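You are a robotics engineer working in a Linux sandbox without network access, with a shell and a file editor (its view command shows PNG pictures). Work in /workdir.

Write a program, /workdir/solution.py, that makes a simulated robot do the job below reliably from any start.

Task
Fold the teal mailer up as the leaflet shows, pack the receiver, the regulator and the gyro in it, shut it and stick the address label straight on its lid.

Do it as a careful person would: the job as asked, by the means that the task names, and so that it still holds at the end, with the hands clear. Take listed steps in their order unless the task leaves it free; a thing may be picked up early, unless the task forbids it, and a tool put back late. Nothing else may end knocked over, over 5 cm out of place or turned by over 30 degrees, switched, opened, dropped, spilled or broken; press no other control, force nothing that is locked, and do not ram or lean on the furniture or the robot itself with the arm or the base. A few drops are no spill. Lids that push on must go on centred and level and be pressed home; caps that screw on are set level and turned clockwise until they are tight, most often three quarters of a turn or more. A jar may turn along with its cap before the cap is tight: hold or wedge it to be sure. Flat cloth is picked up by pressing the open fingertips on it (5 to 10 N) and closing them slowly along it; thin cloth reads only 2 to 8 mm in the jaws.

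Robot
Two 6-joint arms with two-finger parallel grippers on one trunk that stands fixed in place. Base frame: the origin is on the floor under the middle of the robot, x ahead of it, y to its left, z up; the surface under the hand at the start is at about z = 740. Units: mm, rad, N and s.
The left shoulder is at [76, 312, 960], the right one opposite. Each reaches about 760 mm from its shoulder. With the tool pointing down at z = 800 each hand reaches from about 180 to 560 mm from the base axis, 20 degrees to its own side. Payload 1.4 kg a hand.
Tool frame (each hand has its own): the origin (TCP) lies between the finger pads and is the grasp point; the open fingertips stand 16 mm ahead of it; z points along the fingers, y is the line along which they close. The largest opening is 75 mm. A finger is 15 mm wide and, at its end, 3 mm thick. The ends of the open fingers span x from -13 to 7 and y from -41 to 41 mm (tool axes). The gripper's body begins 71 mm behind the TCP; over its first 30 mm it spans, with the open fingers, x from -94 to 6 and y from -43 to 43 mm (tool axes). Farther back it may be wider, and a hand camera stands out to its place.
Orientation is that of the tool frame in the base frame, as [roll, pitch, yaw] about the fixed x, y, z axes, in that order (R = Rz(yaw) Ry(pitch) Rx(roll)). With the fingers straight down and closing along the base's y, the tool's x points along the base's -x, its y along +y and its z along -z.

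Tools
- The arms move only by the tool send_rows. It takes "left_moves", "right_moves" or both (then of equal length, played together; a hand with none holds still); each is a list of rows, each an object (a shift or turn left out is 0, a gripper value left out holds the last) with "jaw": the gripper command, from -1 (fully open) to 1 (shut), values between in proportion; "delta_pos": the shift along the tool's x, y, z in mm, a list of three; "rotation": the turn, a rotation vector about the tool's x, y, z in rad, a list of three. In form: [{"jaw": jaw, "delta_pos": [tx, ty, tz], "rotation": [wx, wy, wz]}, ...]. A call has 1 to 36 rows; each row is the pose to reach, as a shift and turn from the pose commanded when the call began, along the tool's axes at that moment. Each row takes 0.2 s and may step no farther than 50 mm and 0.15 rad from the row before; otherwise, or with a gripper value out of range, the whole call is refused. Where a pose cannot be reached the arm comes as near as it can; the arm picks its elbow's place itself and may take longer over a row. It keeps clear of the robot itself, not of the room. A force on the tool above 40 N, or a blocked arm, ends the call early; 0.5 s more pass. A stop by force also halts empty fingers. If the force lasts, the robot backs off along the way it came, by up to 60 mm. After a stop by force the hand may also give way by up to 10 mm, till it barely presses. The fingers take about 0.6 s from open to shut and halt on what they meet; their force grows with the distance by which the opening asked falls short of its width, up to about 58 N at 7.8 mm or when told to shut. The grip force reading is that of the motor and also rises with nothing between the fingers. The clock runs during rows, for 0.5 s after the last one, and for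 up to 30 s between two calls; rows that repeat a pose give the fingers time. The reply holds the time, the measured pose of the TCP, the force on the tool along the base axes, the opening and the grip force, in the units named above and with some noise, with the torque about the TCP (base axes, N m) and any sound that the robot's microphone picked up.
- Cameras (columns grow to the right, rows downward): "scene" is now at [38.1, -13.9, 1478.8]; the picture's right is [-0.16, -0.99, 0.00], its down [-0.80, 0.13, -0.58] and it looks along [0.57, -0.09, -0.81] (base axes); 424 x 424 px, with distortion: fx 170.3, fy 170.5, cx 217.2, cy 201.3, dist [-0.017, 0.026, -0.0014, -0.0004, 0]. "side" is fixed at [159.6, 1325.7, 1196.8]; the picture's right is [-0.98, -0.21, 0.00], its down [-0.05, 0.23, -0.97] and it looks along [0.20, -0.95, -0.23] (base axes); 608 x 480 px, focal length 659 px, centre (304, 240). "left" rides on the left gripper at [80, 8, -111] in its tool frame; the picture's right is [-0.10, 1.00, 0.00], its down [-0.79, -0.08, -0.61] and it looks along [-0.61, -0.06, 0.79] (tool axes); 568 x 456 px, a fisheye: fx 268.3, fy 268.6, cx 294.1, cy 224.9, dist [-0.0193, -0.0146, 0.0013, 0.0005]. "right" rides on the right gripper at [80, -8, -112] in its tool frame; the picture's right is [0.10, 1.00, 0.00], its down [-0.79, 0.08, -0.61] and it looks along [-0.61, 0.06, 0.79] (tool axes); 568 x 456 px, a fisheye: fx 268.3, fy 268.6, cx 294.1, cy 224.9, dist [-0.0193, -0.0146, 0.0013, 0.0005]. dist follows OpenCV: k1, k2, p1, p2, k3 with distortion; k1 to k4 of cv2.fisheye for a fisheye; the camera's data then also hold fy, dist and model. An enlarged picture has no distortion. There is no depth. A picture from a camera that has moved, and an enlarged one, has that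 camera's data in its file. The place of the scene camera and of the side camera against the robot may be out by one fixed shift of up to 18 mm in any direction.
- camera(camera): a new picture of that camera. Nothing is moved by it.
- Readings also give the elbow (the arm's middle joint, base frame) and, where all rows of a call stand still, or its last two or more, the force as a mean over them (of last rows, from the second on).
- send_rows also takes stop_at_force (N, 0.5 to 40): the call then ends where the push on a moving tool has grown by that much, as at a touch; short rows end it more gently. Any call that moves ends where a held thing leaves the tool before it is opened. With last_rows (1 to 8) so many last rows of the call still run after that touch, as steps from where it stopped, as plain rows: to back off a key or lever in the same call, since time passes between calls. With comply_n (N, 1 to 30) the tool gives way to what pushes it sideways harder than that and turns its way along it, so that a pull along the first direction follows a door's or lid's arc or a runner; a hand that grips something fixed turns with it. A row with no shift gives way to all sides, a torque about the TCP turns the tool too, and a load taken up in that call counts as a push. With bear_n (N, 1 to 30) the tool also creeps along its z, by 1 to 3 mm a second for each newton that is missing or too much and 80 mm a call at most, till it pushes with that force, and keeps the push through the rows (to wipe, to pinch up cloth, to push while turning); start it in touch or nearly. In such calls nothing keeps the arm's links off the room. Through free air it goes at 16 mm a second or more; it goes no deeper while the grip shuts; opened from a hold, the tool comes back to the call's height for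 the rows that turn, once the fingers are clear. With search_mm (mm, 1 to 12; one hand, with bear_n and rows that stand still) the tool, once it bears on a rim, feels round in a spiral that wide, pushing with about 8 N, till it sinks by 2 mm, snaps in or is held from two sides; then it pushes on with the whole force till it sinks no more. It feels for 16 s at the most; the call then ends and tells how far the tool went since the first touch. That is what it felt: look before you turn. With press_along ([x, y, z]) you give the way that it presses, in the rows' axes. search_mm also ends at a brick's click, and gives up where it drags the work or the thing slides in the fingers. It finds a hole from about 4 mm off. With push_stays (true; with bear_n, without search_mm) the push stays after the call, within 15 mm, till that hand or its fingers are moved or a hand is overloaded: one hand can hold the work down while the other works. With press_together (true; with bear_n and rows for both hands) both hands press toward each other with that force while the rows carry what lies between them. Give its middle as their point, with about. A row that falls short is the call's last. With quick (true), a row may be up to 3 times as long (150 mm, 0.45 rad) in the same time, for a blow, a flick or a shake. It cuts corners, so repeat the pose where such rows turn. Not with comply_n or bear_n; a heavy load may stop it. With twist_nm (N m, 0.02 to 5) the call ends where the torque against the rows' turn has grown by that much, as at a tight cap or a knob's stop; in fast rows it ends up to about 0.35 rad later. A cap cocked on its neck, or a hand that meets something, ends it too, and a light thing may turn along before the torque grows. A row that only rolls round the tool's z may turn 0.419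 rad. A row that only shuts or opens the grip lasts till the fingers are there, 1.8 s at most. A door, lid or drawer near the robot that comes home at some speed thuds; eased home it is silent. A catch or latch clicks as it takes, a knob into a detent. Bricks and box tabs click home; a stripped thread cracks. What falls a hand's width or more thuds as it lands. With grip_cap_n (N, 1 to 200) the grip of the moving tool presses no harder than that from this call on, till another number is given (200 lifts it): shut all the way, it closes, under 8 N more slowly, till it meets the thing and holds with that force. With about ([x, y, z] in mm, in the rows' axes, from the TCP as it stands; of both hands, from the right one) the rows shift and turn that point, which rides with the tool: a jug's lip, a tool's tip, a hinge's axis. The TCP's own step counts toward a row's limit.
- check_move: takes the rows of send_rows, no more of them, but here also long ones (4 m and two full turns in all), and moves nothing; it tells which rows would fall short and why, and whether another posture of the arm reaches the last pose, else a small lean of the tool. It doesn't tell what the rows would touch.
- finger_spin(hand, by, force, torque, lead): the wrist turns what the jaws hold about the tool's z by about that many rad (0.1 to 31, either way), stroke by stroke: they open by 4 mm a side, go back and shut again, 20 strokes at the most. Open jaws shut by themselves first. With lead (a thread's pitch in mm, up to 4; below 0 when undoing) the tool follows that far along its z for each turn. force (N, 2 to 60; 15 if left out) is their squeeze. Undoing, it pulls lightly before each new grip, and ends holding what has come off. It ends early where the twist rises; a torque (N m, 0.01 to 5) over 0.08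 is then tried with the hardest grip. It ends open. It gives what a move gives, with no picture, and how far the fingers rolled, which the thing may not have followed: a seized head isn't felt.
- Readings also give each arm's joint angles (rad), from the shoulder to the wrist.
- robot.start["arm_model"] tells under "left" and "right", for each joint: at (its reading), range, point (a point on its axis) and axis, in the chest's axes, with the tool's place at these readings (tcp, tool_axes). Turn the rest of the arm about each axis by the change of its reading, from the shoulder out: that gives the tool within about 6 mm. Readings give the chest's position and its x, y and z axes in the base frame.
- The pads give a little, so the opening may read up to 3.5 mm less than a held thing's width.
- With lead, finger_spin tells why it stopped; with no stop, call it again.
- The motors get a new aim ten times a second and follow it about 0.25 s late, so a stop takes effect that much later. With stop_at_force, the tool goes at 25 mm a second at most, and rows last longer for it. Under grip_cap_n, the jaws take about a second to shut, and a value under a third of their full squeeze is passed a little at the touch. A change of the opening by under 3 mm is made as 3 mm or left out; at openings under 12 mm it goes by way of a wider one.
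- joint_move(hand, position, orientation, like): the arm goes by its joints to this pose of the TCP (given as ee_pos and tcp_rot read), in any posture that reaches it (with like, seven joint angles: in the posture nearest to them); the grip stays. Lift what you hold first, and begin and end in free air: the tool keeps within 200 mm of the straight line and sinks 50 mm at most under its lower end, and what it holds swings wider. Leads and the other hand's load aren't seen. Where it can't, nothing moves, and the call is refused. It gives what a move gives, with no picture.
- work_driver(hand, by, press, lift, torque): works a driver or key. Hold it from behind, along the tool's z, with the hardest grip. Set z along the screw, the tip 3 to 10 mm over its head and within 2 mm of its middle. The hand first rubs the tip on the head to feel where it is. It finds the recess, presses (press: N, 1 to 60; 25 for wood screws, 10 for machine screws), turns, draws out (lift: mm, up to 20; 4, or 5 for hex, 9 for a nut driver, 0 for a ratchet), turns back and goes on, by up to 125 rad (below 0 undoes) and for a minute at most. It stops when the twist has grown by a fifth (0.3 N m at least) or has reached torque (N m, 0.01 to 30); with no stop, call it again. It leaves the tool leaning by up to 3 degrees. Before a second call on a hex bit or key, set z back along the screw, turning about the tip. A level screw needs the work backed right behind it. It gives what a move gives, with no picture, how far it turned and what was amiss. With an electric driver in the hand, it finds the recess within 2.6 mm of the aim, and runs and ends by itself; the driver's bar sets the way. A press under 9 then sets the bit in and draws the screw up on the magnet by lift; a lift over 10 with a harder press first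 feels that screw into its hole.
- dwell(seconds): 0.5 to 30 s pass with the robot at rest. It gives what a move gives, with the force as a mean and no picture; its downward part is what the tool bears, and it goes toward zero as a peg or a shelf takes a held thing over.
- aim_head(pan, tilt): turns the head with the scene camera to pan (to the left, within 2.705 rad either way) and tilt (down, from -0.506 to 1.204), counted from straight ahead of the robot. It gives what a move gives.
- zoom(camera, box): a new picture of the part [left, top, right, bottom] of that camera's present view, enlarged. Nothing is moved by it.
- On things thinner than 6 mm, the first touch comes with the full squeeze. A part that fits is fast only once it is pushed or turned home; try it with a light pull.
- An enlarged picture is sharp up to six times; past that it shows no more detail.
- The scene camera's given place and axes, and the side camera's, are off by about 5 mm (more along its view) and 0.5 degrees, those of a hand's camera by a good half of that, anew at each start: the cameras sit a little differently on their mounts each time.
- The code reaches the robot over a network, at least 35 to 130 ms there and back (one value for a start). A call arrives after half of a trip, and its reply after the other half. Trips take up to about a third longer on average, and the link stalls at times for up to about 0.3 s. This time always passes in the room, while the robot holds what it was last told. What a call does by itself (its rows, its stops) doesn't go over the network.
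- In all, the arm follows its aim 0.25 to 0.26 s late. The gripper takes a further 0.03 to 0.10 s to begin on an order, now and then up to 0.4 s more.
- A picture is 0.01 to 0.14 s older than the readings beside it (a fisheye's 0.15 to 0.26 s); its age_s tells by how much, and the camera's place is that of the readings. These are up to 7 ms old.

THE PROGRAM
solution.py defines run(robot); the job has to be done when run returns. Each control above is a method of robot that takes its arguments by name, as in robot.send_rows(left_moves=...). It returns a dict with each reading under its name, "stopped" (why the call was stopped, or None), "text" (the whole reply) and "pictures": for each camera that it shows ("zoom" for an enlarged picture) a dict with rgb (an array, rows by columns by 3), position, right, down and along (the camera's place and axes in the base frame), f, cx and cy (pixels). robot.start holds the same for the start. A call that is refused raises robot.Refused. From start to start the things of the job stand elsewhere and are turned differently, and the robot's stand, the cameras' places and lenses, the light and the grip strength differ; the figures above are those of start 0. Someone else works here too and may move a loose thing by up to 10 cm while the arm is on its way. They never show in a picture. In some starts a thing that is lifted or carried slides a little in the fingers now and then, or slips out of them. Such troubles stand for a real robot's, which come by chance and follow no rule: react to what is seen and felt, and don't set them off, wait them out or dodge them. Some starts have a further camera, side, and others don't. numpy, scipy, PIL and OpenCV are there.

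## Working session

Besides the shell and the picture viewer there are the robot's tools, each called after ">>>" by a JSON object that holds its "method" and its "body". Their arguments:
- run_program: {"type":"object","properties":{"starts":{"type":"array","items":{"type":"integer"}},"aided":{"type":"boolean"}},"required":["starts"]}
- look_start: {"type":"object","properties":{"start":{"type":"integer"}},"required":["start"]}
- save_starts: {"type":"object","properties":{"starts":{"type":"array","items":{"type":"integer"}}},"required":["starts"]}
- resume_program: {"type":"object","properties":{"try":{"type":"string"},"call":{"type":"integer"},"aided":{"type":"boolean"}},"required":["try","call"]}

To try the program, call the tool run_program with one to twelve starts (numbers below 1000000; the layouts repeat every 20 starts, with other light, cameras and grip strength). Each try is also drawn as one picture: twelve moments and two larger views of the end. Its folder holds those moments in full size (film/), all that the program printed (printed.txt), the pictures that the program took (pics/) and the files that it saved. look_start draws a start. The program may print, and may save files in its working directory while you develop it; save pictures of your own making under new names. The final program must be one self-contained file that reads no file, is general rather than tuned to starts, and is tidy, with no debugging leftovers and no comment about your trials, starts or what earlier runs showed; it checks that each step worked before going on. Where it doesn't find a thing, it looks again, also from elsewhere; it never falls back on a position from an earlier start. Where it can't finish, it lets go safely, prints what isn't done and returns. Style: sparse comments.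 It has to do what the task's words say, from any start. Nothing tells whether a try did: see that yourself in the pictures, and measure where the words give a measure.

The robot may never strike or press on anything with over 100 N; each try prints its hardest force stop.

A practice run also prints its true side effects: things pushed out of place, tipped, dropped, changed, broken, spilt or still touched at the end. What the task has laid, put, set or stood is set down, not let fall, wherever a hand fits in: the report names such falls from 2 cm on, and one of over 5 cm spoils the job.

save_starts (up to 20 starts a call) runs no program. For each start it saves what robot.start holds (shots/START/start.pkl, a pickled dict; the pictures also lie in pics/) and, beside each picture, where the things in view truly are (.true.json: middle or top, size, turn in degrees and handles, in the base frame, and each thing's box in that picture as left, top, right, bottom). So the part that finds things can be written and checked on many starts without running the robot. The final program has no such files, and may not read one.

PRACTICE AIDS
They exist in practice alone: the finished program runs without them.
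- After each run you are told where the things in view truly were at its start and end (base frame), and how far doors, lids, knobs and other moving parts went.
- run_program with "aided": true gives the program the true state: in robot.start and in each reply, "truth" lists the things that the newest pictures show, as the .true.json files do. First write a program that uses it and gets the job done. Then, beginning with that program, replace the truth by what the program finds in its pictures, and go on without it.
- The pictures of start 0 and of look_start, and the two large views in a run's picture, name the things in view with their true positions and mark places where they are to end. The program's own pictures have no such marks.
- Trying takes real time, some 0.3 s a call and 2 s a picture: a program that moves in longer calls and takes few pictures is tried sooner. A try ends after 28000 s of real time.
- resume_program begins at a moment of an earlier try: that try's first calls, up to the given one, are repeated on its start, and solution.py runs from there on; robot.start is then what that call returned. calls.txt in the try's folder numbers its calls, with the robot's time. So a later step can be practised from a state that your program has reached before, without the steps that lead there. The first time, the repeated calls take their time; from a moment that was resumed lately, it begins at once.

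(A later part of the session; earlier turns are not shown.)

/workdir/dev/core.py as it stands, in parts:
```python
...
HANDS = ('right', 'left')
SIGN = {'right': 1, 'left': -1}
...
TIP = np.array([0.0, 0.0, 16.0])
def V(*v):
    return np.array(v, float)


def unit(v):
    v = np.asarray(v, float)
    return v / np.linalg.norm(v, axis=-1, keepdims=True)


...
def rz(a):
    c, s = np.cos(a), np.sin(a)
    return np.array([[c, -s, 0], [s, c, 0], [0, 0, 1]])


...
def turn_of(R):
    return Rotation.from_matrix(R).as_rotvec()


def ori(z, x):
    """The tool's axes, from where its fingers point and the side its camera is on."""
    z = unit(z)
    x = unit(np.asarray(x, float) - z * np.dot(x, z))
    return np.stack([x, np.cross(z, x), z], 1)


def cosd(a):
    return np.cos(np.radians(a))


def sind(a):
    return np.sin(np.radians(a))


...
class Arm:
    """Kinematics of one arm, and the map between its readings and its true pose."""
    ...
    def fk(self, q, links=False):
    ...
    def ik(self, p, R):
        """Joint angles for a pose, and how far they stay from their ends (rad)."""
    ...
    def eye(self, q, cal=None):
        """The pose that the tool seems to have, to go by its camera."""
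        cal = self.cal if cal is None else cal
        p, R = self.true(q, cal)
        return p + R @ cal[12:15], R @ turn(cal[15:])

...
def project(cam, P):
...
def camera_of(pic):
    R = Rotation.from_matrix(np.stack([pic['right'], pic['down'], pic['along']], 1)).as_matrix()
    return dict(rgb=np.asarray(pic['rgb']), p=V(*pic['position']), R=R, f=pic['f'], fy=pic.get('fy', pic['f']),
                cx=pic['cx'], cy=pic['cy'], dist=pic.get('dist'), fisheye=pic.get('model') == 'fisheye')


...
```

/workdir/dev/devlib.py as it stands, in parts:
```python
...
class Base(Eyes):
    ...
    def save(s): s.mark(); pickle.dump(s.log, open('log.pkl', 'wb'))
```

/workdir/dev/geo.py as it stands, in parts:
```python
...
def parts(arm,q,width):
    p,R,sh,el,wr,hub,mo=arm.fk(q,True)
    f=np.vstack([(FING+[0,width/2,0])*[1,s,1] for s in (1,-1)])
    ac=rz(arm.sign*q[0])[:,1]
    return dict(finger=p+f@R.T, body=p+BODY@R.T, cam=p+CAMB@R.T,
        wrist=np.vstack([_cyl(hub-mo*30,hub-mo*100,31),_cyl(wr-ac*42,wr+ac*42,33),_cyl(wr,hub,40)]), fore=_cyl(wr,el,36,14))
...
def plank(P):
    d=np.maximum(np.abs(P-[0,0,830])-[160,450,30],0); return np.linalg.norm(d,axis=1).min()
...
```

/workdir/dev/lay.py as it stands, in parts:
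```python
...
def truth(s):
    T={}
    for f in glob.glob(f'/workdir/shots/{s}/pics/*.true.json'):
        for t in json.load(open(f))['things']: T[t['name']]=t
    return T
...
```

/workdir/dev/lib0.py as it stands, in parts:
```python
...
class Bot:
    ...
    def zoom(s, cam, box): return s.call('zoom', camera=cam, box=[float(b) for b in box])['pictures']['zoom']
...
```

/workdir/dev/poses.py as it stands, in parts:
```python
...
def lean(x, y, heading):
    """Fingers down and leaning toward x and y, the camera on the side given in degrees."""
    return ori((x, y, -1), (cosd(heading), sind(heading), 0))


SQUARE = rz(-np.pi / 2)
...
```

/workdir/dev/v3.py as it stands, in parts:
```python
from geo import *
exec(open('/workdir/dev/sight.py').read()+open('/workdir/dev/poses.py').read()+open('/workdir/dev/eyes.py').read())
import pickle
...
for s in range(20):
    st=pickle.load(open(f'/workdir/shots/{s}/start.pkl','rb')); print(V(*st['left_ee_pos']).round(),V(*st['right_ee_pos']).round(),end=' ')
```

View /workdir/start0/pics/000_scene.png

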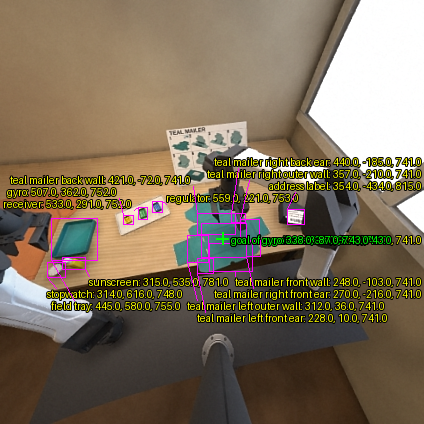

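```bash
cd /workdir; cat > dev/c1.py <<'E'
from geo import *
import pickle,glob
D=[]
for f in sorted(glob.glob('/workdir/runs/078_*/state36.pkl')):
    st=pickle.load(open(f,'rb')); v,O,M=st['vars']['views']; m=st['vars']['T']['teal mailer']
    D.append((v,V(*m['centre'][:2],740),rz(np.radians(m['yaw']))))
A={h:Arm(h) for h in HANDS}
def grav(a,q):
    p,R,sh,el,wr,hub,mo=a.fk(q,True); ac=rz(a.sign*q[0])[:,1]
    axes=np.array([V(0,0,a.sign),ac,ac,ac,mo*a.sign,R[:,2]*a.sign]); piv=np.array([a.root,sh,el,wr,hub,hub])
    ms=[(1,(sh+el)/2,1.5),(2,(el+wr)/2,1.0),(3,(wr+hub)/2,.47),(4,hub,.4),(5,p+R@V(-30,0,-100),.85)]
    t=np.zeros(6)
    for j,c,m in ms: t[:j+1]+=np.einsum('ij,ij->i',axes[:j+1],np.cross(c-piv[:j+1],V(0,0,-9.81*m)))/1000
    return t
def fitall(mode):
    nS=len(D); spread=np.r_[Arm.SPREAD,Arm.SPREAD,15,15,.03]
    G=[[grav(A[v[0]],v[1]) for v in d[0]] for d in D]
    ng=dict(none=0,grav=6,lash=12,mean=6,gm=12,scale=6)[mode]
    def res(x,split=False):
        g=x[39*nS:]; out=[g/dict(none=1,grav=.01,lash=.01,mean=V(5,5,5,.01,.01,.01),gm=np.r_[[.01]*6,5,5,5,.01,.01,.01],scale=.03)[mode]]; raw=[]
        for i,(views,O,M) in enumerate(D):
            y=x[39*i:39*i+39]; out.append(y/spread); o=O+V(*y[36:38],0); ax=rz(y[38])@M
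            for (h,q,p,R,w),t in zip(views,G[i]):
                c=y[:18].copy() if h=='right' else y[18:36].copy(); s=SIGN[h]
                if mode in('grav','lash','gm'): c[:6]+=g[:6]*t
                if mode=='lash': c[:6]+=g[6:]*np.tanh(t/.2)
                if mode=='scale': c[:6]+=g*(q-V(0,.5,1.5,0.5,1.57,0))
                if mode in('mean','gm'): c[12:]+=g[-6:]*V(1,s,1,s,1,s)
                P,Q=A[h].eye(q,c); r=np.r_[o+ax@p-P,turn_of(ax@R@Q.T)]; out.append(w@r); raw.append(r)
        return (np.concatenate(out),np.array(raw)) if split else np.concatenate(out)
    b=least_squares(res,np.zeros(39*nS+ng),x_scale=np.r_[np.tile(spread,nS),[.01]*ng],max_nfev=6)
    r,raw=res(b.x,True); print(mode,'cost %.0f'%b.cost,'rms',raw[:,:3].std(0).round(2),np.degrees(raw[:,3:].std(0)).round(2)*10,'g',(b.x[39*nS:]*(1 if mode=='mean' else 1000)).round(2))
    for i in range(nS):
        y=b.x[39*i:39*i+39]; print('  ',y[36:38],np.degrees(y[38]).round(2),*[f'| {np.degrees(c[:6])} {c[6:9]} {np.degrees(c[9:12])} {c[12:15]}' for c in (y[:18],y[18:36])])
for m in sys.argv[1:]: fitall(m)
E
cd dev; time python3 c1.py none grav lash mean scale
```

```text
none cost 249 rms [0.9 0.8 0.7] [1.4 1.7 2.4] g []
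   [-1.5 -1.4] -0.36 | [ 0.6  0.3  0.5 -0.2  1.6 -3. ] [ 0.2 -0.4 -3.5] [ 0.3 -0.7  0. ] [ 1.6  2.5 -4.1] | [ 0.3 -0.   0.4  0.2  1.   1.8] [-0.1  0.5 -4.1] [-0.1 -0.6 -0. ] [-3.3 -0.4  2. ]
   [ 9.5 -3.5] -0.95 | [-0.4  0.5 -0.2 -1.4  0.3 -0.6] [ 0.6 -1.6 -2.3] [ 0.2 -0.4 -0. ] [ 1.  -0.1 -3.5] | [ 0.5  0.  -0.1 -2.9  0.3  1.7] [-1.2  1.8 -3.6] [-0.  -0.4 -0. ] [-0.1  1.8  2.3]
   [-8.8 -5.9] -1.13 | [-0.   0.2 -0.   3.4  2.2  0.5] [ 1.2 -3.4 -6.5] [ 0.5 -0.4 -0. ] [-1.2  4.2 -2.3] | [ 0.5  0.2  0.5  0.7 -1.4  4.5] [-0.6  3.8 -2.8] [ 0.1 -0.5 -0. ] [-3.7 -0.4 -2.6]
   [ 6.7 -3.5] -1.19 | [-0.6  0.2 -0.3  0.7  0.   3.7] [ 1.1 -3.8 -6.4] [-0.  -0.4 -0. ] [ 4.2  2.3 -1.5] | [ 1.2  0.5  0.3 -2.9  1.   2.6] [-1.6  4.1 -0.7] [-0.  -0.7 -0. ] [-1.7  2.8  1.7]
grav cost 194 rms [0.6 0.7 0.7] [1.4 1.3 2.3] g [-0.   0.8  1.8  6.9 -1.7 12.3]
   [-1.5 -1.4] -0.35 | [ 0.5 -0.2 -0.1 -0.3  1.6 -3. ] [ 0.2 -0.3 -3.1] [ 0.3 -0.6  0. ] [ 2.   2.5 -3.6] | [ 0.3 -0.6 -0.1  0.1  1.   1.8] [-0.1  0.4 -3.8] [-0.1 -0.5 -0. ] [-2.9 -0.3  2.5]
   [ 9.5 -3.5] -0.95 | [-0.4 -0.2 -0.9 -1.4  0.4 -0.6] [ 0.6 -1.4 -2.7] [ 0.2 -0.3 -0. ] [ 1.4  0.  -2.9] | [ 0.4 -0.6 -0.7 -2.8  0.3  1.7] [-1.2  1.7 -3.8] [-0.1 -0.2 -0. ] [0.3 1.6 2.9]
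   [-8.8 -5.8] -1.13 | [-0.1 -0.4 -0.6  3.3  2.2  0.5] [ 1.2 -3.3 -6.2] [ 0.6 -0.3 -0. ] [-0.8  4.2 -1.8] | [ 0.4 -0.4 -0.1  0.7 -1.3  4.4] [-0.6  3.7 -2.8] [ 0.1 -0.4 -0. ] [-3.4 -0.4 -2. ]
   [ 6.6 -3.7] -1.18 | [-0.6 -0.5 -0.9  0.8  0.   3.6] [ 1.1 -3.6 -7.1] [-0.  -0.3 -0. ] [ 4.5  2.4 -1.1] | [ 1.2 -0.2 -0.3 -2.8  1.1  2.6] [-1.6  3.9 -0.7] [-0.  -0.6 -0. ] [-1.2  2.6  2.5]
lash cost 184 rms [0.6 0.7 0.7] [1.4 1.4 2.2] g [ -0.    0.6   1.2   2.4 -14.   -0.3  -0.   -1.9  -1.1   3.    5.2   5.7]
   [-1.7 -1.4] -0.36 | [ 0.5 -0.1  0.2 -0.3  1.6 -3. ] [ 0.2 -0.3 -2.9] [ 0.2 -0.5  0. ] [ 1.8  2.5 -3.7] | [ 0.3 -0.4  0.2  0.   1.   1.8] [-0.1  0.4 -3.7] [-0.  -0.5 -0. ] [-3.1 -0.3  2.4]
   [ 9.4 -3.5] -0.96 | [-0.4 -0.  -0.5 -1.5  0.4 -0.6] [ 0.6 -1.5 -2.3] [ 0.2 -0.3 -0. ] [ 1.2 -0.  -2.9] | [ 0.4 -0.4 -0.4 -2.8  0.3  1.7] [-1.2  1.7 -3.4] [-0.  -0.3 -0. ] [0.1 1.6 3. ]
   [-9.  -5.8] -1.13 | [-0.  -0.2 -0.2  3.3  2.2  0.5] [ 1.2 -3.3 -5.9] [ 0.5 -0.2 -0. ] [-0.9  4.2 -1.9] | [ 0.4 -0.2  0.3  0.6 -1.4  4.4] [-0.6  3.7 -2.5] [ 0.1 -0.5 -0. ] [-3.5 -0.4 -2. ]
   [ 6.6 -4. ] -1.21 | [-0.6 -0.3 -0.5  0.6  0.   3.7] [ 1.2 -3.8 -6.5] [-0.  -0.3 -0. ] [ 4.4  2.4 -1. ] | [ 1.3 -0.  -0.1 -2.8  1.1  2.7] [-1.7  4.1 -0.7] [-0.  -0.6 -0. ] [-1.4  2.7  2.5]
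mean cost 248 rms [0.9 0.8 0.7] [1.3 1.7 2.4] g [-0.1  0.1 -0.2 -0.  -0.   0. ]
   [-1.5 -1.4] -0.36 | [ 0.6  0.3  0.4 -0.2  1.6 -3.3] [ 0.2 -0.3 -3.5] [ 0.3 -0.7  0. ] [ 1.6  2.7 -4. ] | [ 0.3 -0.   0.4  0.2  1.   1.5] [-0.1  0.4 -4.1] [-0.1 -0.6 -0. ] [-3.3 -0.5  2.1]
   [ 9.5 -3.5] -0.95 | [-0.4  0.5 -0.2 -1.4  0.3 -0.9] [ 0.6 -1.6 -2.3] [ 0.2 -0.4 -0. ] [ 1.1  0.  -3.3] | [ 0.5  0.  -0.1 -2.9  0.3  1.4] [-1.2  1.8 -3.6] [-0.  -0.4 -0. ] [-0.   1.6  2.4]
   [-8.8 -5.9] -1.13 | [-0.   0.2 -0.   3.4  2.2  0.2] [ 1.2 -3.4 -6.5] [ 0.5 -0.4 -0. ] [-1.1  4.3 -2.2] | [ 0.5  0.2  0.5  0.7 -1.4  4.1] [-0.6  3.8 -2.8] [ 0.1 -0.6 -0. ] [-3.7 -0.5 -2.4]
   [ 6.7 -3.5] -1.19 | [-0.6  0.2 -0.3  0.7  0.   3.4] [ 1.1 -3.8 -6.4] [-0.1 -0.4 -0. ] [ 4.3  2.5 -1.3] | [ 1.2  0.5  0.3 -2.9  1.   2.3] [-1.6  4.  -0.7] [ 0.  -0.7 -0. ] [-1.6  2.7  1.9]
scale cost 210 rms [0.8 0.8 0.7] [1.3 1.5 1.9] g [ 1.5  1.2 -7.3 -9.2 -0.6 -2.6]
   [-2.4 -1.4] -0.37 | [ 0.5 -0.1  0.9  0.   1.5 -3. ] [ 0.2  0.3 -5.2] [ 0.3 -0.7  0. ] [ 1.6  2.3 -4.2] | [ 0.2 -0.5  0.9  0.3  0.9  1.8] [-0.  -0.2 -5.7] [-0.1 -0.7 -0. ] [-3.4 -0.2  1.9]
   [ 8.  -3.4] -0.95 | [-0.4 -0.2  0.2 -1.1  0.3 -0.6] [ 0.6 -1.  -4.7] [ 0.2 -0.4 -0. ] [ 1.1 -0.1 -3.3] | [ 0.4 -0.6  0.3 -2.5  0.2  1.7] [-1.2  1.3 -5.9] [-0.1 -0.4 -0. ] [-0.   1.7  2.4]
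   [-10.   -5.8] -1.14 | [-0.1 -0.3  0.4  3.6  2.1  0.5] [ 1.3 -2.8 -8.3] [ 0.5 -0.4 -0. ] [-1.2  4.  -2.4] | [ 0.4 -0.3  0.9  0.9 -1.4  4.4] [-0.6  3.2 -4.6] [ 0.1 -0.6 -0. ] [-3.7 -0.3 -2.6]
   [ 5.3 -3.8] -1.19 | [-0.6 -0.5  0.1  1.  -0.   3.6] [ 1.2 -3.2 -9. ] [-0.  -0.4 -0. ] [ 4.3  2.3 -1.3] | [ 1.2 -0.2  0.7 -2.5  1.   2.6] [-1.6  3.5 -3.1] [-0.  -0.7 -0. ] [-1.6  2.8  1.9]
real	0m26.850s
user	0m29.578s
sys	0m0.100s
```

```bash
cd /workdir; ls runs/078_start9/pics | head -20; python3 - <<'E'
from PIL import Image
import glob
ims=[]
for s in (18,1,9,12):
    fs=sorted(glob.glob(f'/workdir/runs/078_start{s}/pics/*scene.png'))+sorted(glob.glob(f'/workdir/runs/078_start{s}/pics/*zoom.png'))
    print(fs)
    ims.append(Image.open(fs[-2]).convert('RGB').crop((60,60,364,260)).resize((760,500),Image.LANCZOS))
o=Image.new('RGB',(1520,1000))
for i,m in enumerate(ims): o.paste(m,(i%2*760,i//2*500))
o.save('pics/a.png')
E
```

```text
000_left.json
000_left.png
000_right.json
000_right.png
000_scene.json
000_scene.png
000_side.json
000_side.png
004_scene.json
004_scene.png
005_zoom.json
005_zoom.png
009_right.json
009_right.png
010_left.json
010_left.png
013_right.json
013_right.png
014_left.json
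014_left.png
['/workdir/runs/078_start18/pics/000_scene.png', '/workdir/runs/078_start18/pics/004_scene.png', '/workdir/runs/078_start18/pics/005_zoom.png']
['/workdir/runs/078_start1/pics/000_scene.png', '/workdir/runs/078_start1/pics/004_scene.png', '/workdir/runs/078_start1/pics/005_zoom.png']
['/workdir/runs/078_start9/pics/000_scene.png', '/workdir/runs/078_start9/pics/004_scene.png', '/workdir/runs/078_start9/pics/005_zoom.png']
['/workdir/runs/078_start12/pics/000_scene.png', '/workdir/runs/078_start12/pics/004_scene.png', '/workdir/runs/078_start12/pics/005_zoom.png']
```

View /workdir/pics/a.png

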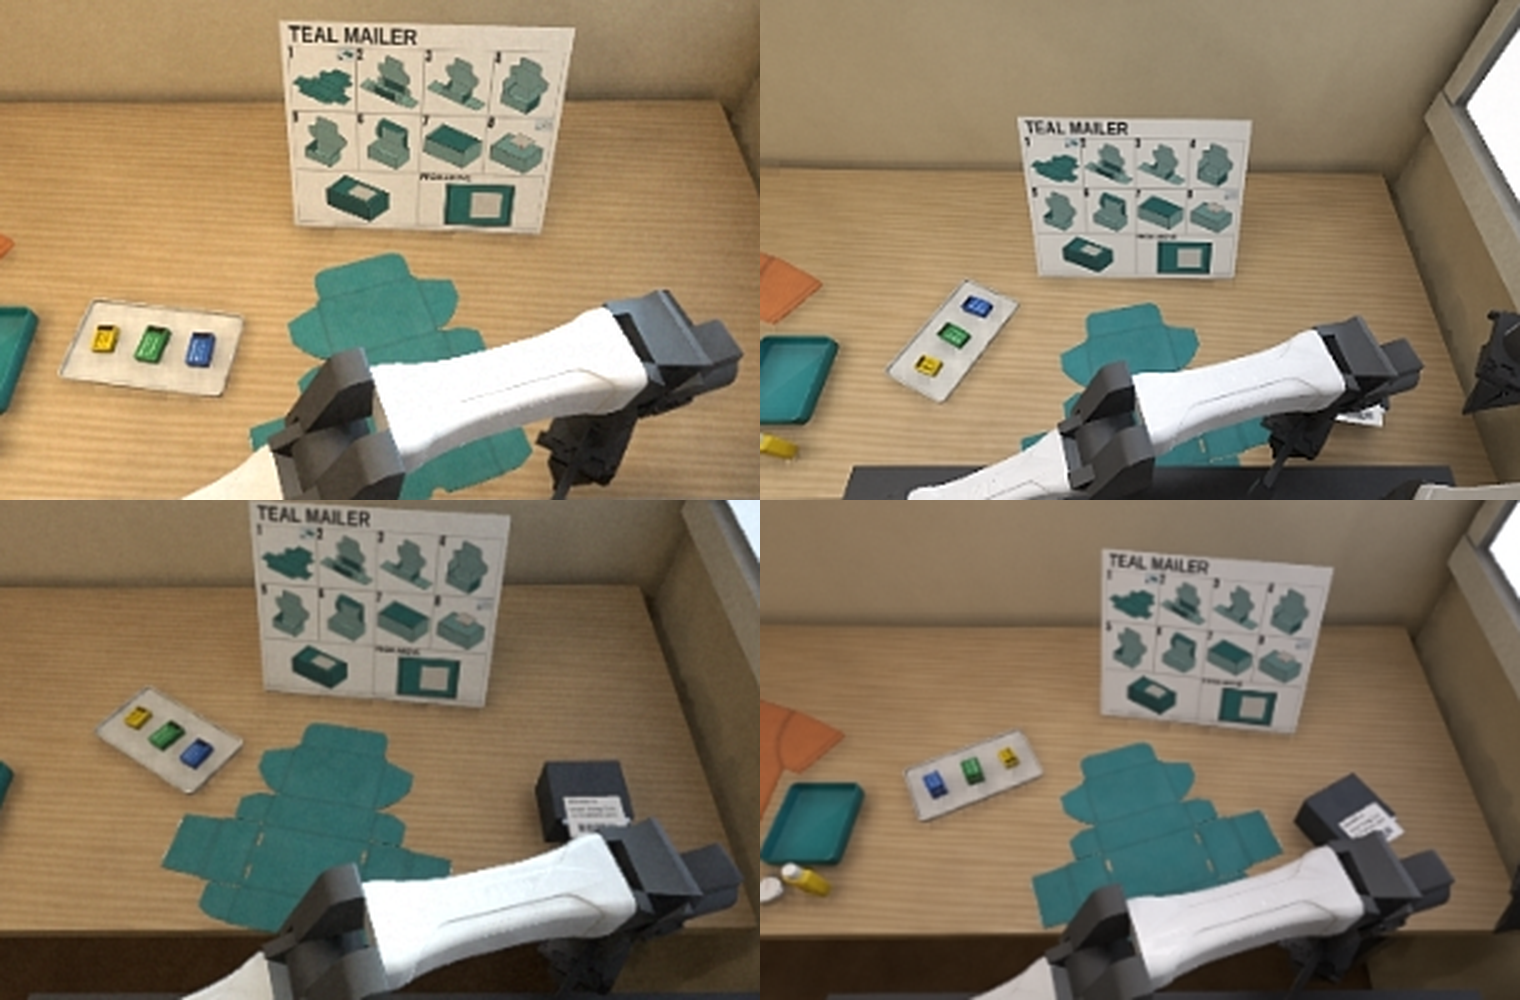

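```bash
cd /workdir/dev; cat > t20.py <<'E'
from lay import truth
from geo import *
print({(n,tuple(truth(s)[n]['size'])) for s in range(20) for n in ('receiver','regulator','gyro','address label')})
print(truth(0)['address label'], list(truth(0)))
def pose(phi,t,up=1):
    z=V(-sind(phi)*cosd(t),cosd(phi)*cosd(t),-sind(t)); return ori(z,up*V(-cosd(phi),-sind(phi),0))
a=Arm('right')
for s in range(20):
    l=truth(s)['address label']; O=V(*l['centre']); M=rz(np.radians(l['yaw'])); res=[]
    for phi in (-30,-15,0,15,30,45,60,75,90):
      for t in (25,30,35,40,45,50,55,60):
        cost=abs(phi-30)/15+max(t-35,0)/4+abs(t-35)/50
        R=M@pose(phi,t); w=[]; g=V(np.interp(phi,(-60,0,30,60),(-28,0,15,28)),-21,0)
        for tip in (g,g-35*unit(pose(phi,t)[:,2]*[1,1,0])+V(0,0,0),g+V(0,-35,60)):
            q,m=a.ik(O+M@tip-R@TIP,R); P=np.vstack(list(parts(a,q,44).values())); w.append((np.degrees(m),plank(P),-P[:,1].min()))
        w=np.array(w)
        if w[:,0].min()>10 and w[:,1].min()>10: res.append((round(cost,1),phi,t,round(w[:,0].min()),round(w[:,1].min()),round(w[:,2].max())))
    print(s,O[:2],l['yaw'],sorted(res)[:3])
E
time python3 t20.py
```

```text
{('address label', (85.0, 70.0, 0.0)), ('receiver', (56.0, 34.0, 16.0)), ('gyro', (42.0, 30.0, 16.0)), ('regulator', (52.0, 32.0, 18.0))}
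{'name': 'address label', 'centre': [354.0, -434.0, 815.0], 'size': [85.0, 70.0, 0.0], 'yaw': -109.0, 'tilt': 0, 'foot_top_z': [815.0, 816.0]} ['teal mailer', 'receiver', 'teal mailer inside', 'regulator', 'gyro', 'address label', 'sunscreen', 'stopwatch', 'teal mailer front wall', 'teal mailer back wall', 'teal mailer right outer wall', 'teal mailer right front ear', 'field tray', 'teal mailer left outer wall', 'teal mailer left front ear', 'teal mailer right back ear']
0 [ 354. -434.] -109.0 [(0.0, 30, 35, 26, 13, 622), (1.0, 45, 35, 33, 10, 672), (1.4, 30, 40, 28, 23, 620)]
1 [ 278. -338.] -98.0 [(2.0, 60, 35, 24, 10, 631), (3.0, 75, 35, 16, 10, 639), (3.4, 60, 40, 26, 14, 626)]
2 [ 249. -356.] -93.0 [(3.4, 60, 40, 18, 10, 650), (4.3, 75, 40, 12, 17, 653), (4.7, 60, 45, 20, 12, 643)]
3 [ 272. -309.] -116.0 [(4.0, 90, 35, 24, 10, 600), (5.3, 90, 40, 26, 14, 594), (6.7, 90, 45, 28, 15, 585)]
4 [ 328. -466.] -94.0 [(0.0, 30, 35, 33, 11, 704), (1.0, 15, 35, 33, 10, 655), (1.0, 45, 35, 20, 34, 741)]
5 [ 391. -485.] -70.0 [(1.0, 15, 35, 32, 64, 743), (1.1, 15, 30, 28, 63, 748), (1.2, 15, 25, 23, 63, 752)]
6 [ 318. -404.] -58.0 [(1.0, 15, 35, 22, 10, 685), (1.4, 30, 40, 12, 32, 696), (2.0, 0, 35, 33, 10, 653)]
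7 [ 251. -363.] -91.0 [(2.0, 60, 35, 13, 10, 664), (3.4, 60, 40, 16, 13, 659), (4.7, 60, 45, 19, 15, 652)]
8 [ 327. -410.] -106.0 [(1.0, 45, 35, 33, 10, 657), (2.0, 60, 35, 27, 10, 691), (2.4, 45, 40, 38, 20, 652)]
9 [ 433. -299.] -89.0 [(0.0, 30, 35, 28, 62, 522), (0.1, 30, 30, 25, 54, 527), (0.2, 30, 25, 22, 48, 530)]
10 [ 371. -451.] -122.0 [(0.0, 30, 35, 16, 33, 584), (0.1, 30, 30, 13, 20, 582), (1.0, 45, 35, 31, 19, 645)]
11 [ 359. -356.] -70.0 [(0.0, 30, 35, 33, 18, 642), (1.0, 15, 35, 33, 12, 611), (1.0, 45, 35, 16, 43, 657)]
12 [ 442. -373.] -59.0 [(0.0, 30, 35, 20, 115, 666), (0.1, 30, 30, 16, 113, 673), (0.2, 30, 25, 11, 111, 678)]
13 [ 341. -354.] -115.0 [(1.0, 45, 35, 16, 10, 570), (2.0, 60, 35, 31, 10, 614), (2.4, 45, 40, 17, 19, 566)]
14 [ 410. -433.] -81.0 [(0.0, 30, 35, 33, 54, 700), (0.1, 30, 30, 28, 49, 706), (0.2, 30, 25, 23, 47, 711)]
15 [ 252. -333.] -98.0 [(3.0, 75, 35, 14, 10, 637), (4.3, 75, 40, 17, 15, 628), (5.3, 90, 40, 12, 20, 626)]
16 [ 306. -448.] -115.0 [(1.0, 45, 35, 33, 10, 668), (2.0, 60, 35, 27, 10, 709), (2.4, 45, 40, 38, 20, 664)]
17 [ 351. -458.] -88.0 [(0.0, 30, 35, 33, 19, 712), (0.1, 30, 30, 28, 14, 716), (0.2, 30, 25, 23, 11, 719)]
18 [ 358. -368.] -70.0 [(0.0, 30, 35, 31, 17, 655), (1.0, 15, 35, 33, 11, 624), (1.0, 45, 35, 14, 49, 670)]
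19 [ 305. -338.] -80.0 [(0.0, 30, 35, 32, 10, 610), (1.0, 45, 35, 25, 10, 634), (1.4, 30, 40, 31, 15, 603)]
real	0m27.038s
user	0m27.054s
sys	0m0.075s
```

```bash
cd /workdir/dev; cat > t21.py <<'E'
from lay import *
import pickle
exec(open('/workdir/dev/sight.py').read())
ims=[]
for s in range(20):
    st=pickle.load(open(f'/workdir/shots/{s}/start.pkl','rb')); c=camera_of(st['pictures']['scene'])
    X,Y=np.meshgrid(np.arange(1000,100,-3.),np.arange(-200,-1100,-3.),indexing='ij')
    u=project(c,np.stack([X,Y,0*X+740],-1)).astype(np.float32)-.5
    im=cv2.remap(c['rgb'][...,::-1].copy(),u[...,0],u[...,1],cv2.INTER_CUBIC)
    for y in range(500,1000,100): cv2.line(im,((y-200)//3,0),((y-200)//3,8),(0,0,255)); cv2.putText(im,str(y//100),((y-200)//3-3,20),0,.35,(0,0,255))
    cv2.putText(im,str(s),(3,14),0,.5,(255,0,0)); ims.append(im)
cv2.imwrite('/workdir/pics/a.png',np.vstack([np.hstack(ims[i:i+5]) for i in range(0,20,5)]))
E
python3 t21.py
```

```text
(no output)
```

View /workdir/pics/a.png

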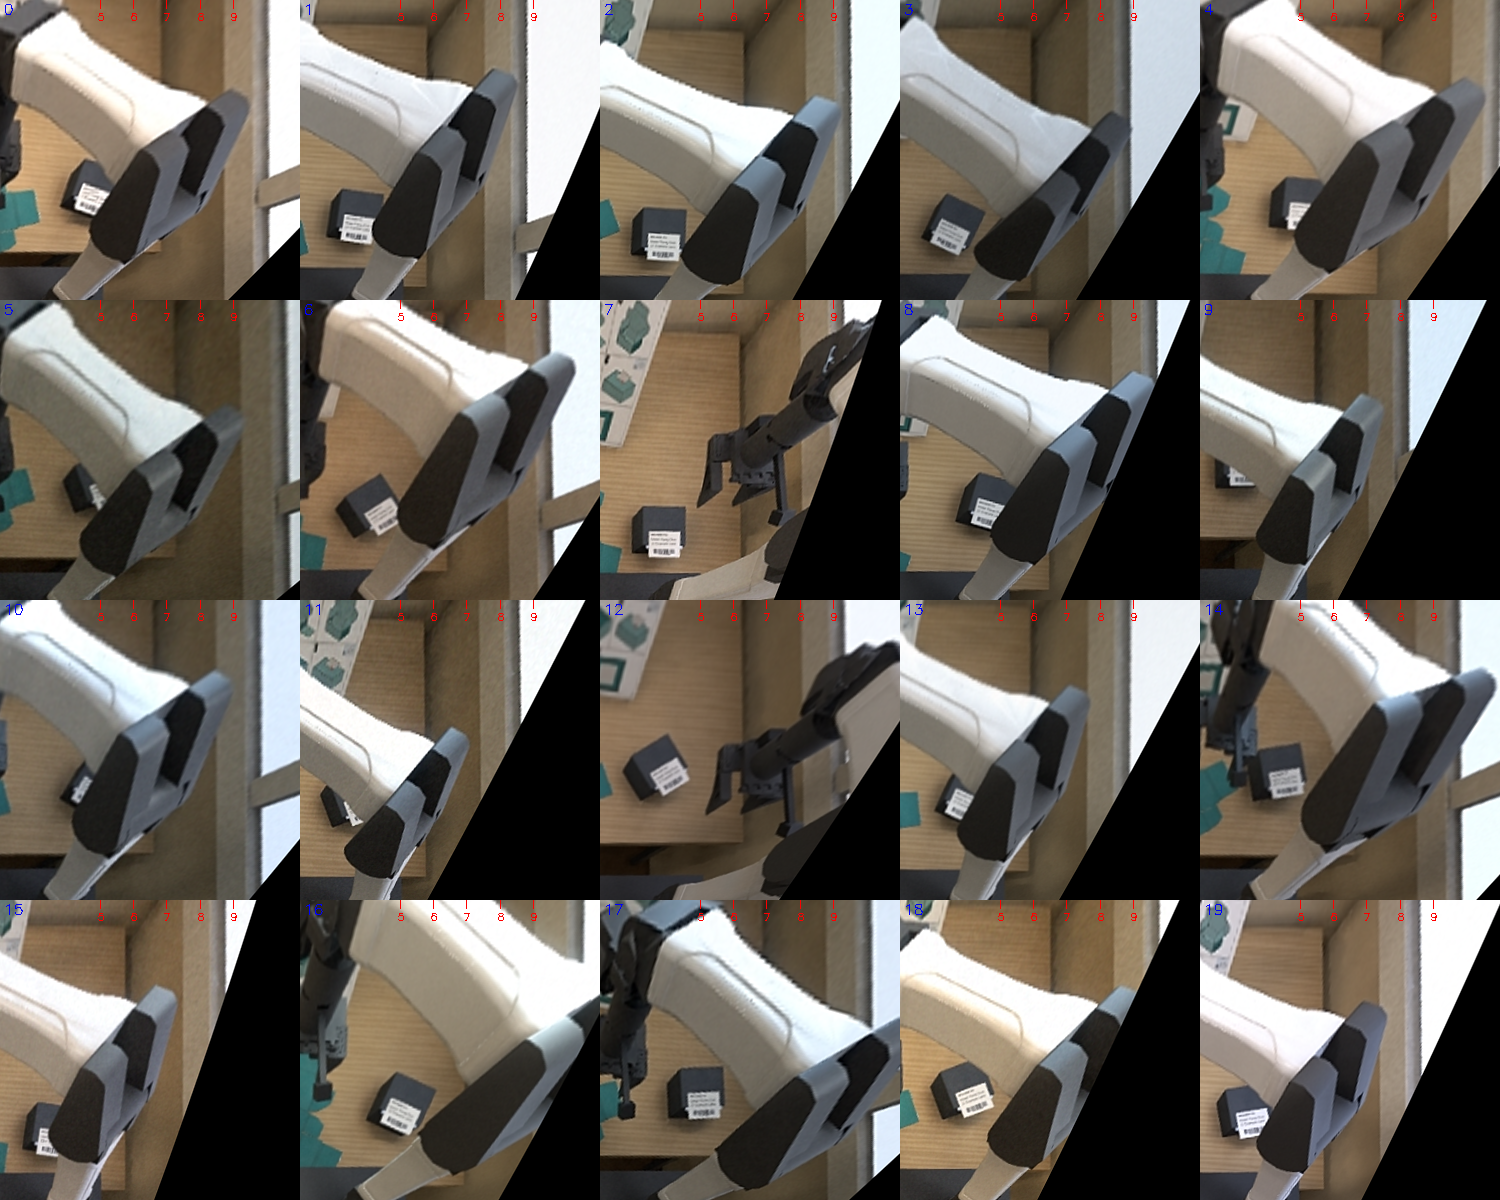

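```bash
cd /workdir/dev; cat > t20.py <<'E'
from lay import truth
from geo import *
def pose(phi,t,up=1):
    z=V(-sind(phi)*cosd(t),cosd(phi)*cosd(t),-sind(t)); return ori(z,up*V(-cosd(phi),-sind(phi),0))
a=Arm('right')
def feeder(P): return np.linalg.norm(np.maximum(np.abs(P-[0,49,-38])-[60,59,37],0),axis=1).min()
for s in range(20):
    l=truth(s)['address label']; O=V(*l['centre']); M=rz(np.radians(l['yaw'])); res=[]
    for up in (1,-1):
     for phi in range(-90,91,15):
      for t in (30,35,40,45,50,55,60):
        cost=max(t-35,0)/4+abs(t-35)/50+abs(abs(phi)-30)/30
        R=M@pose(phi,t,up); w=[]; g=V(np.interp(phi,(-60,-30,0,30,60),(-28,-15,0,15,28)),-21,0)
        qs=[a.ik(O+M@tip-R@TIP,R) for tip in (g,g-35*unit(pose(phi,t)[:,2]*[1,1,0]),g+V(0,-35,60))]
        if min(m for q,m in qs)<np.radians(8): continue
        for q,m in qs:
            H=parts(a,q,44); P=np.vstack(list(H.values())); w.append((np.degrees(m),plank(P),O[1]-P[:,1].min(),feeder((P-O)@M)))
        w=np.array(w)
        if w[:,1].min()>9 and w[:,2].max()<240 and w[:,3].min()>.5: res.append((round(cost,1),up,phi,t,round(w[:,0].min()),round(w[:,1].min()),round(w[:,2].max()),round(w[:,3].min())))
    print(s,O[:2],l['yaw'],sorted(res)[:3])
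E
time python3 t20.py
```

```text
0 [ 354. -434.] -109.0 [(0.0, -1, -30, 35, 13, 13, -6, 19), (0.0, 1, 30, 35, 26, 13, 188, 19), (0.5, -1, -45, 35, 29, 29, -11, 15)]
1 [ 278. -338.] -98.0 [(0.5, -1, -45, 35, 24, 9, -9, 15), (1.0, -1, -60, 35, 26, 10, -15, 7), (1.9, -1, -45, 40, 23, 11, -4, 15)]
2 [ 249. -356.] -93.0 [(6.4, -1, -60, 55, 22, 10, 12, 8), (6.9, -1, -75, 55, 29, 24, -8, 1), (7.8, -1, -60, 60, 23, 14, 15, 8)]
3 [ 272. -309.] -116.0 [(0.0, -1, -30, 35, 28, 10, -7, 19), (0.5, -1, -45, 35, 18, 10, -13, 15), (1.0, -1, -60, 35, 10, 10, -20, 7)]
4 [ 328. -466.] -94.0 [(0.0, 1, 30, 35, 33, 11, 238, 19), (0.5, 1, 15, 35, 33, 10, 189, 19), (1.0, -1, -60, 35, 18, 10, -14, 7)]
5 [ 391. -485.] -70.0 [(0.0, 1, -30, 35, 15, 35, 110, 19), (0.1, 1, -30, 30, 13, 21, 106, 17), (0.5, 1, -15, 35, 32, 42, 166, 19)]
6 [ 318. -404.] -58.0 [(3.7, 1, 0, 45, 40, 29, 238, 17), (5.0, 1, 0, 50, 40, 37, 231, 15), (5.4, 1, -30, 55, 16, 11, 164, 14)]
7 [ 251. -363.] -91.0 [(6.9, -1, -75, 55, 28, 24, -7, 1), (7.8, -1, -60, 60, 21, 11, 11, 8), (8.2, -1, -75, 60, 28, 24, -6, 2)]
8 [ 327. -410.] -106.0 [(0.0, -1, -30, 35, 9, 10, -5, 19), (0.5, -1, -45, 35, 25, 10, -11, 15), (1.0, -1, -60, 35, 33, 25, -17, 7)]
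9 [ 433. -299.] -89.0 [(0.0, -1, -30, 35, 26, 62, 30, 19), (0.0, 1, 30, 35, 28, 62, 223, 19), (0.1, -1, -30, 30, 23, 53, 27, 18)]
10 [ 371. -451.] -122.0 [(0.0, -1, -30, 35, 30, 43, -8, 19), (0.0, 1, 30, 35, 16, 33, 133, 19), (0.1, -1, -30, 30, 28, 34, -10, 18)]
11 [ 359. -356.] -70.0 [(1.0, -1, -60, 35, 14, 10, 12, 7), (1.0, 1, 0, 35, 18, 13, 207, 19), (2.4, -1, -60, 40, 16, 20, 17, 7)]
12 [ 442. -373.] -59.0 [(0.0, 1, -30, 35, 11, 54, 131, 19), (0.1, 1, -30, 30, 9, 37, 129, 17), (0.5, 1, -15, 35, 25, 74, 185, 19)]
13 [ 341. -354.] -115.0 [(0.0, -1, -30, 35, 31, 11, -7, 19), (0.5, -1, -45, 35, 33, 29, -13, 15), (0.5, -1, -15, 35, 14, 10, 3, 19)]
14 [ 410. -433.] -81.0 [(0.5, -1, -45, 35, 11, 41, 16, 15), (0.5, 1, -15, 35, 11, 35, 108, 19), (0.5, 1, 15, 35, 34, 45, 224, 19)]
15 [ 252. -333.] -98.0 [(1.0, -1, -60, 35, 22, 10, -15, 7), (2.4, -1, -60, 40, 24, 17, -13, 7), (3.7, -1, -60, 45, 26, 18, -12, 7)]
16 [ 306. -448.] -115.0 [(0.0, -1, -30, 35, 9, 10, -7, 19), (0.5, -1, -45, 35, 25, 10, -13, 15), (0.5, 1, 45, 35, 33, 10, 220, 15)]
17 [ 351. -458.] -88.0 [(0.5, 1, 15, 35, 33, 10, 208, 19), (1.0, -1, -60, 35, 16, 13, -10, 7), (1.0, 1, 0, 35, 21, 21, 151, 19)]
18 [ 358. -368.] -70.0 [(1.0, -1, -60, 35, 11, 10, 12, 7), (1.0, 1, 0, 35, 20, 13, 209, 19), (2.4, -1, -60, 40, 15, 20, 17, 7)]
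19 [ 305. -338.] -80.0 [(1.0, -1, -60, 35, 23, 10, -3, 7), (2.4, -1, -60, 40, 23, 20, 9, 7), (3.7, -1, -60, 45, 23, 26, 17, 7)]
real	0m28.213s
user	0m28.254s
sys	0m0.092s
```

```bash
cd /workdir/dev; cat > t20.py <<'E'
from lay import truth
from geo import *
exec(open('poses.py').read())
def pose(phi,t,s=1):
    return V(s,1,1)[:,None]*ori(V(-sind(phi)*cosd(t),cosd(phi)*cosd(t),-sind(t)),V(-cosd(phi),-sind(phi),0))*V(1,s,1)
def feeder(P): return np.linalg.norm(np.maximum(np.abs(P-[0,49,-38])-[60,59,37],0),axis=1).min()
for s in range(20):
    l=truth(s)['address label']; O=V(*l['centre']); M=rz(np.radians(l['yaw'])); res=[]
    for h,sd in SIGN.items():
     a=Arm(h)
     for phi in range(-30,76,15):
      for t in (35,40,45,50,55,60):
        cost=max(t-35,0)/4+abs(phi-30)/30
        R=M@pose(phi,t,sd); w=[]; g=V(sd*np.interp(phi,(-60,-30,0,30,60),(-28,-15,0,15,28)),-21,0)
        qs=[a.ik(O+M@tip-R@TIP,R) for tip in (g,g-35*unit(pose(phi,t,sd)[:,2]*[1,1,0]),g+V(0,-35,60))]
        if min(m for q,m in qs)<np.radians(8): continue
        for q,m in qs:
            H=parts(a,q,44); P=np.vstack(list(H.values())); w.append((np.degrees(m),plank(P),O[1]-P[:,1].min(),feeder((P-O)@M),np.degrees(q[2]-a.LOW[2])))
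        w=np.array(w)
        if w[:,1].min()>9 and w[:,2].max()<230 and w[:,3].min()>.5: res.append((round(cost,1),h[0],phi,t,round(w[:,0].min()),round(w[:,1].min()),round(w[:,2].max()),round(w[:,4].min())))
    print(s,O[:2],l['yaw'],sorted(res)[:3])
for phi in range(-30,76,15):
  o=''
  for y in (-60,0,60):
    a=Arm('right'); b=Arm('left'); O=V(400,y,740); R=SQUARE@pose(phi,33); q,m=a.ik(O+SQUARE@V(25,-15,68)-R@TIP,R); H=np.vstack(list(parts(a,q,0).values()))
    R=SQUARE@lean(.6,-.1,180); q2,m2=b.ik(O+SQUARE@V(-12,22,65)-R@TIP,R); G=np.vstack(list(parts(b,q2,0).values()))
    o+=f' | m{np.degrees(m):.0f} p{plank(H):.0f} gap{cKDTree(G).query(H)[0].min():.0f}'
  print(phi,o)
E
time python3 t20.py
```

```text
0 [ 354. -434.] -109.0 [(0.0, 'r', 30, 35, 26, 13, 188, 131), (0.5, 'r', 15, 35, 9, 15, 124, 146), (1.2, 'r', 30, 40, 28, 23, 186, 129)]
1 [ 278. -338.] -98.0 [(0.5, 'l', 45, 35, 14, 9, -9, 71), (1.0, 'l', 60, 35, 26, 10, -15, 72), (1.8, 'l', 45, 40, 13, 11, -7, 66)]
2 [ 249. -356.] -93.0 [(6.0, 'l', 60, 55, 17, 10, -8, 38), (6.5, 'l', 75, 55, 32, 24, -8, 32), (7.2, 'l', 60, 60, 17, 14, -7, 23)]
3 [ 272. -309.] -116.0 [(0.0, 'l', 30, 35, 17, 10, -7, 81), (0.5, 'l', 45, 35, 30, 10, -13, 79), (1.0, 'l', 60, 35, 42, 10, -20, 73)]
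4 [ 328. -466.] -94.0 [(0.5, 'r', 15, 35, 33, 10, 189, 121), (1.8, 'r', 15, 40, 34, 20, 187, 120), (2.5, 'r', 30, 45, 41, 29, 229, 104)]
5 [ 391. -485.] -70.0 [(1.0, 'r', 0, 35, 34, 33, 214, 102), (1.5, 'r', -15, 35, 32, 42, 166, 120), (2.0, 'r', -30, 35, 15, 35, 110, 135)]
6 [ 318. -404.] -58.0 [(6.0, 'r', 0, 55, 41, 42, 223, 110), (6.5, 'r', -15, 55, 28, 17, 197, 120), (7.0, 'r', -30, 55, 16, 11, 164, 130)]
7 [ 251. -363.] -91.0 [(6.5, 'l', 75, 55, 28, 24, -7, 28), (7.2, 'l', 60, 60, 13, 11, -6, 13)]
8 [ 327. -410.] -106.0 [(0.0, 'l', 30, 35, 10, 10, -5, 24), (0.5, 'l', 45, 35, 23, 10, -11, 30), (1.0, 'l', 60, 35, 22, 25, -17, 22)]
9 [ 433. -299.] -89.0 [(0.0, 'r', 30, 35, 28, 62, 223, 127), (0.5, 'l', 45, 35, 18, 67, -6, 59), (0.5, 'r', 15, 35, 12, 65, 163, 140)]
10 [ 371. -451.] -122.0 [(0.0, 'r', 30, 35, 16, 33, 133, 139), (0.5, 'r', 45, 35, 31, 19, 194, 124), (1.2, 'r', 30, 40, 18, 44, 134, 136)]
11 [ 359. -356.] -70.0 [(1.0, 'r', 0, 35, 18, 13, 207, 135), (2.2, 'r', 0, 40, 19, 24, 203, 133), (3.5, 'r', 0, 45, 21, 34, 197, 130)]
12 [ 442. -373.] -59.0 [(1.5, 'r', -15, 35, 25, 74, 185, 127), (2.0, 'r', -30, 35, 11, 54, 131, 140), (2.2, 'r', 0, 40, 41, 83, 225, 108)]
13 [ 341. -354.] -115.0 [(0.0, 'l', 30, 35, 20, 11, -7, 55), (0.5, 'l', 45, 35, 32, 29, -13, 52), (0.5, 'r', 45, 35, 16, 10, 216, 140)]
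14 [ 410. -433.] -81.0 [(0.5, 'r', 15, 35, 34, 45, 224, 111), (1.0, 'r', 0, 35, 27, 54, 166, 128), (1.5, 'r', -15, 35, 11, 35, 108, 141)]
15 [ 252. -333.] -98.0 [(1.0, 'l', 60, 35, 24, 10, -15, 77), (2.2, 'l', 60, 40, 24, 17, -13, 72), (3.5, 'l', 60, 45, 24, 18, -12, 66)]
16 [ 306. -448.] -115.0 [(0.5, 'r', 45, 35, 33, 10, 220, 115), (1.8, 'r', 45, 40, 38, 20, 216, 116), (3.0, 'r', 45, 45, 39, 29, 213, 117)]
17 [ 351. -458.] -88.0 [(0.5, 'r', 15, 35, 33, 10, 208, 116), (1.0, 'r', 0, 35, 21, 21, 151, 133), (1.8, 'r', 15, 40, 39, 21, 205, 115)]
18 [ 358. -368.] -70.0 [(1.0, 'r', 0, 35, 20, 13, 209, 132), (2.2, 'r', 0, 40, 22, 23, 205, 130), (3.5, 'r', 0, 45, 24, 34, 199, 128)]
19 [ 305. -338.] -80.0 [(1.0, 'l', 60, 35, 13, 10, -3, 68), (2.2, 'l', 60, 40, 11, 20, -1, 62), (3.5, 'l', 60, 45, 10, 26, 0, 54)]
-30  | m-55 p51 gap39 | m-59 p51 gap39 | m-52 p51 gap39
-15  | m-24 p43 gap40 | m-34 p46 gap40 | m-41 p47 gap40
0  | m-0 p46 gap41 | m-8 p47 gap41 | m-15 p47 gap41
15  | m15 p53 gap42 | m10 p57 gap42 | m5 p60 gap42
30  | m16 p59 gap44 | m23 p59 gap44 | m19 p59 gap44
45  | m22 p60 gap45 | m27 p60 gap45 | m32 p60 gap45
60  | m32 p72 gap43 | m35 p72 gap43 | m41 p72 gap43
75  | m38 p94 gap42 | m44 p94 gap42 | m50 p94 gap42
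real	0m15.584s
user	0m15.671s
sys	0m0.068s
```

```bash
cd /workdir; grep -h "pinch\|top\|rest\|carried" runs/0[2-6]*/printed.txt | grep -v MARK | awk 'NR%6==0' | head -30; cat runs/075_start18/printed.txt | head -40; ls runs/075_start18 runs/075_start18/pics
```

```text
[18] pinch  l 83,184,24 d 0,0,0 F 0,0,0 box 2,3,2 -3 Lw=22
[28] carried  r 100,128,104 d 0,4,3 F 0,-1,0 w3 box -12,12,2 -4 Rw=52 L=3 B=43
[33] rest  r 97,106,108 d 3,8,5 F 1,-2,1 w3 box -28,13,2 -9 Rw=47 B=40 L=19
[9] pinch  r 99,183,27 d 1,3,-2 F 1,-2,-1 w3 box 0,0,2 0 Rw=55
[57]  ! stopped in row 5 (right hand): the force on the tool passed its limit at 40 N (the readings are from after the stop); the commanded pose is now the measured one
[131]  ! stopped in row 2 (right hand): the force on the tool passed its limit at 40 N (the readings are from after the stop); the commanded pose is now the measured one
[175] pinch  r 58,61,197 d 0,3,3 F 0,0,0 w3 box 0,-1,2 0 F=90 Li=87 Lo=90 Rw=3 Lt=93 Lbe=90 L=-2 B=90 Ri=98
[170] pinch  l 113,59,119 d 1,1,4 F 0,0,1 box -2,0,23 0 t12 Rfe=90 Ri=98 Rt=81 Ro=90 F=89 Lt=93 Lo=90 Rbe=90 Li=87
[230] over  r 26,-14,110 d -1,1,1 F 1,0,1 l -89,30,141 d -1,0,-1 F 1,2,1 box 0,0,1 0 L=92 Rt=82 Lt=92 T=88 F=89 Ri=98 Rfe=90 Ro=90 Lw=98 B=91 Lo=90
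   label [ 7.3  5.6 91. ] 1.0 42 [805.0, 857.0]
[233] laid  r 25,-23,74 d 0,0,0 F 0,0,1 l -89,30,141 d -1,0,-1 F 0,1,0 box 0,0,1 0 L=92 T=88 F=89 Rt=82 Rw=99 Ri=98 Ro=90 Lt=92 B=91 Lw=98 Lo=90
   label [ 6.2  3.7 72. ] -3.0 3 [804.0, 819.0]
MARK 235
[238] pinned  r 25,-23,73 d 0,1,1 F -1,2,1 l -11,22,66 d -1,0,-1 F -1,1,10 box 1,0,1 0 L=92 B=91 T=88 F=89 Rt=82 Rw=99 Lt=92 Lw=98 Ri=98 Ro=90 Li=88
   label [ 6.1  2.7 72. ] -3.0 1 [804.0, 819.0]
MARK 238
[240] open  r 25,-22,77 d 0,0,0 F 0,0,-1 w12 l -11,22,66 d -1,0,-1 F 0,1,9 box 1,0,1 0 L=91 B=91 T=88 F=89 Rt=82 Rw=99 Lt=92 Lw=98 Ri=97 Ro=90 Li=88
   label [ 6.1  2.7 70. ] -3.0 1 [804.0, 817.0]
[243] [  6. -12.   0.]  r 30,-33,82 d 1,-1,-5 F 0,0,-1 w12 l -11,22,66 d -1,0,-1 F 1,1,10 box 1,0,1 0 L=91 B=91 F=89 T=88 Rt=82 Lt=92 Lw=98 Rw=99 Ri=97 Li=88 Ro=90
   label [ 6.1  2.7 70. ] -3.0 1 [804.0, 816.0]
[246] [  6. -12.   3.]  r 37,-46,81 d 0,0,-1 F 0,1,-1 w12 l -11,21,66 d -1,1,-1 F 0,0,10 box 1,0,1 0 L=91 B=91 F=89 T=88 Rt=82 Lt=92 Lw=98 Rw=99 Li=88 Ri=97 Lo=90
   label [ 6.1  2.7 66. ] -3.0 1 [804.0, 807.0]
[249] [ 10. -20.  20.]  r 46,-65,104 d 1,-1,-4 F 0,1,-1 w12 l -11,21,66 d -1,1,-1 F 0,0,11 box 1,0,1 0 L=91 B=91 Lt=92 Lw=98 Li=88 Lo=90 T=88 F=89 Rt=82 Lfe=90 Rw=99
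   label [ 6.1  2.7 65. ] -3.0 1 [804.0, 807.0]
MARK 250
runs/075_start18:
calls.txt
film
film.png
log.pkl
pics
printed.txt
solution.py
state235.pkl
state238.pkl
state250.pkl

runs/075_start18/pics:
290_zoom.json
290_zoom.png
293_zoom.json
293_zoom.png
294_left.json
294_left.png
297_zoom.json
297_zoom.png
298_left.json
298_left.png
299_right.json
299_right.png
302_zoom.json
302_zoom.png
304_zoom.json
304_zoom.png
305_right.json
305_right.png
307_zoom.json
307_zoom.png
308_right.json
308_right.png
310_zoom.json
310_zoom.png
311_right.json
311_right.png
313_zoom.json
313_zoom.png
314_right.json
314_right.png
```

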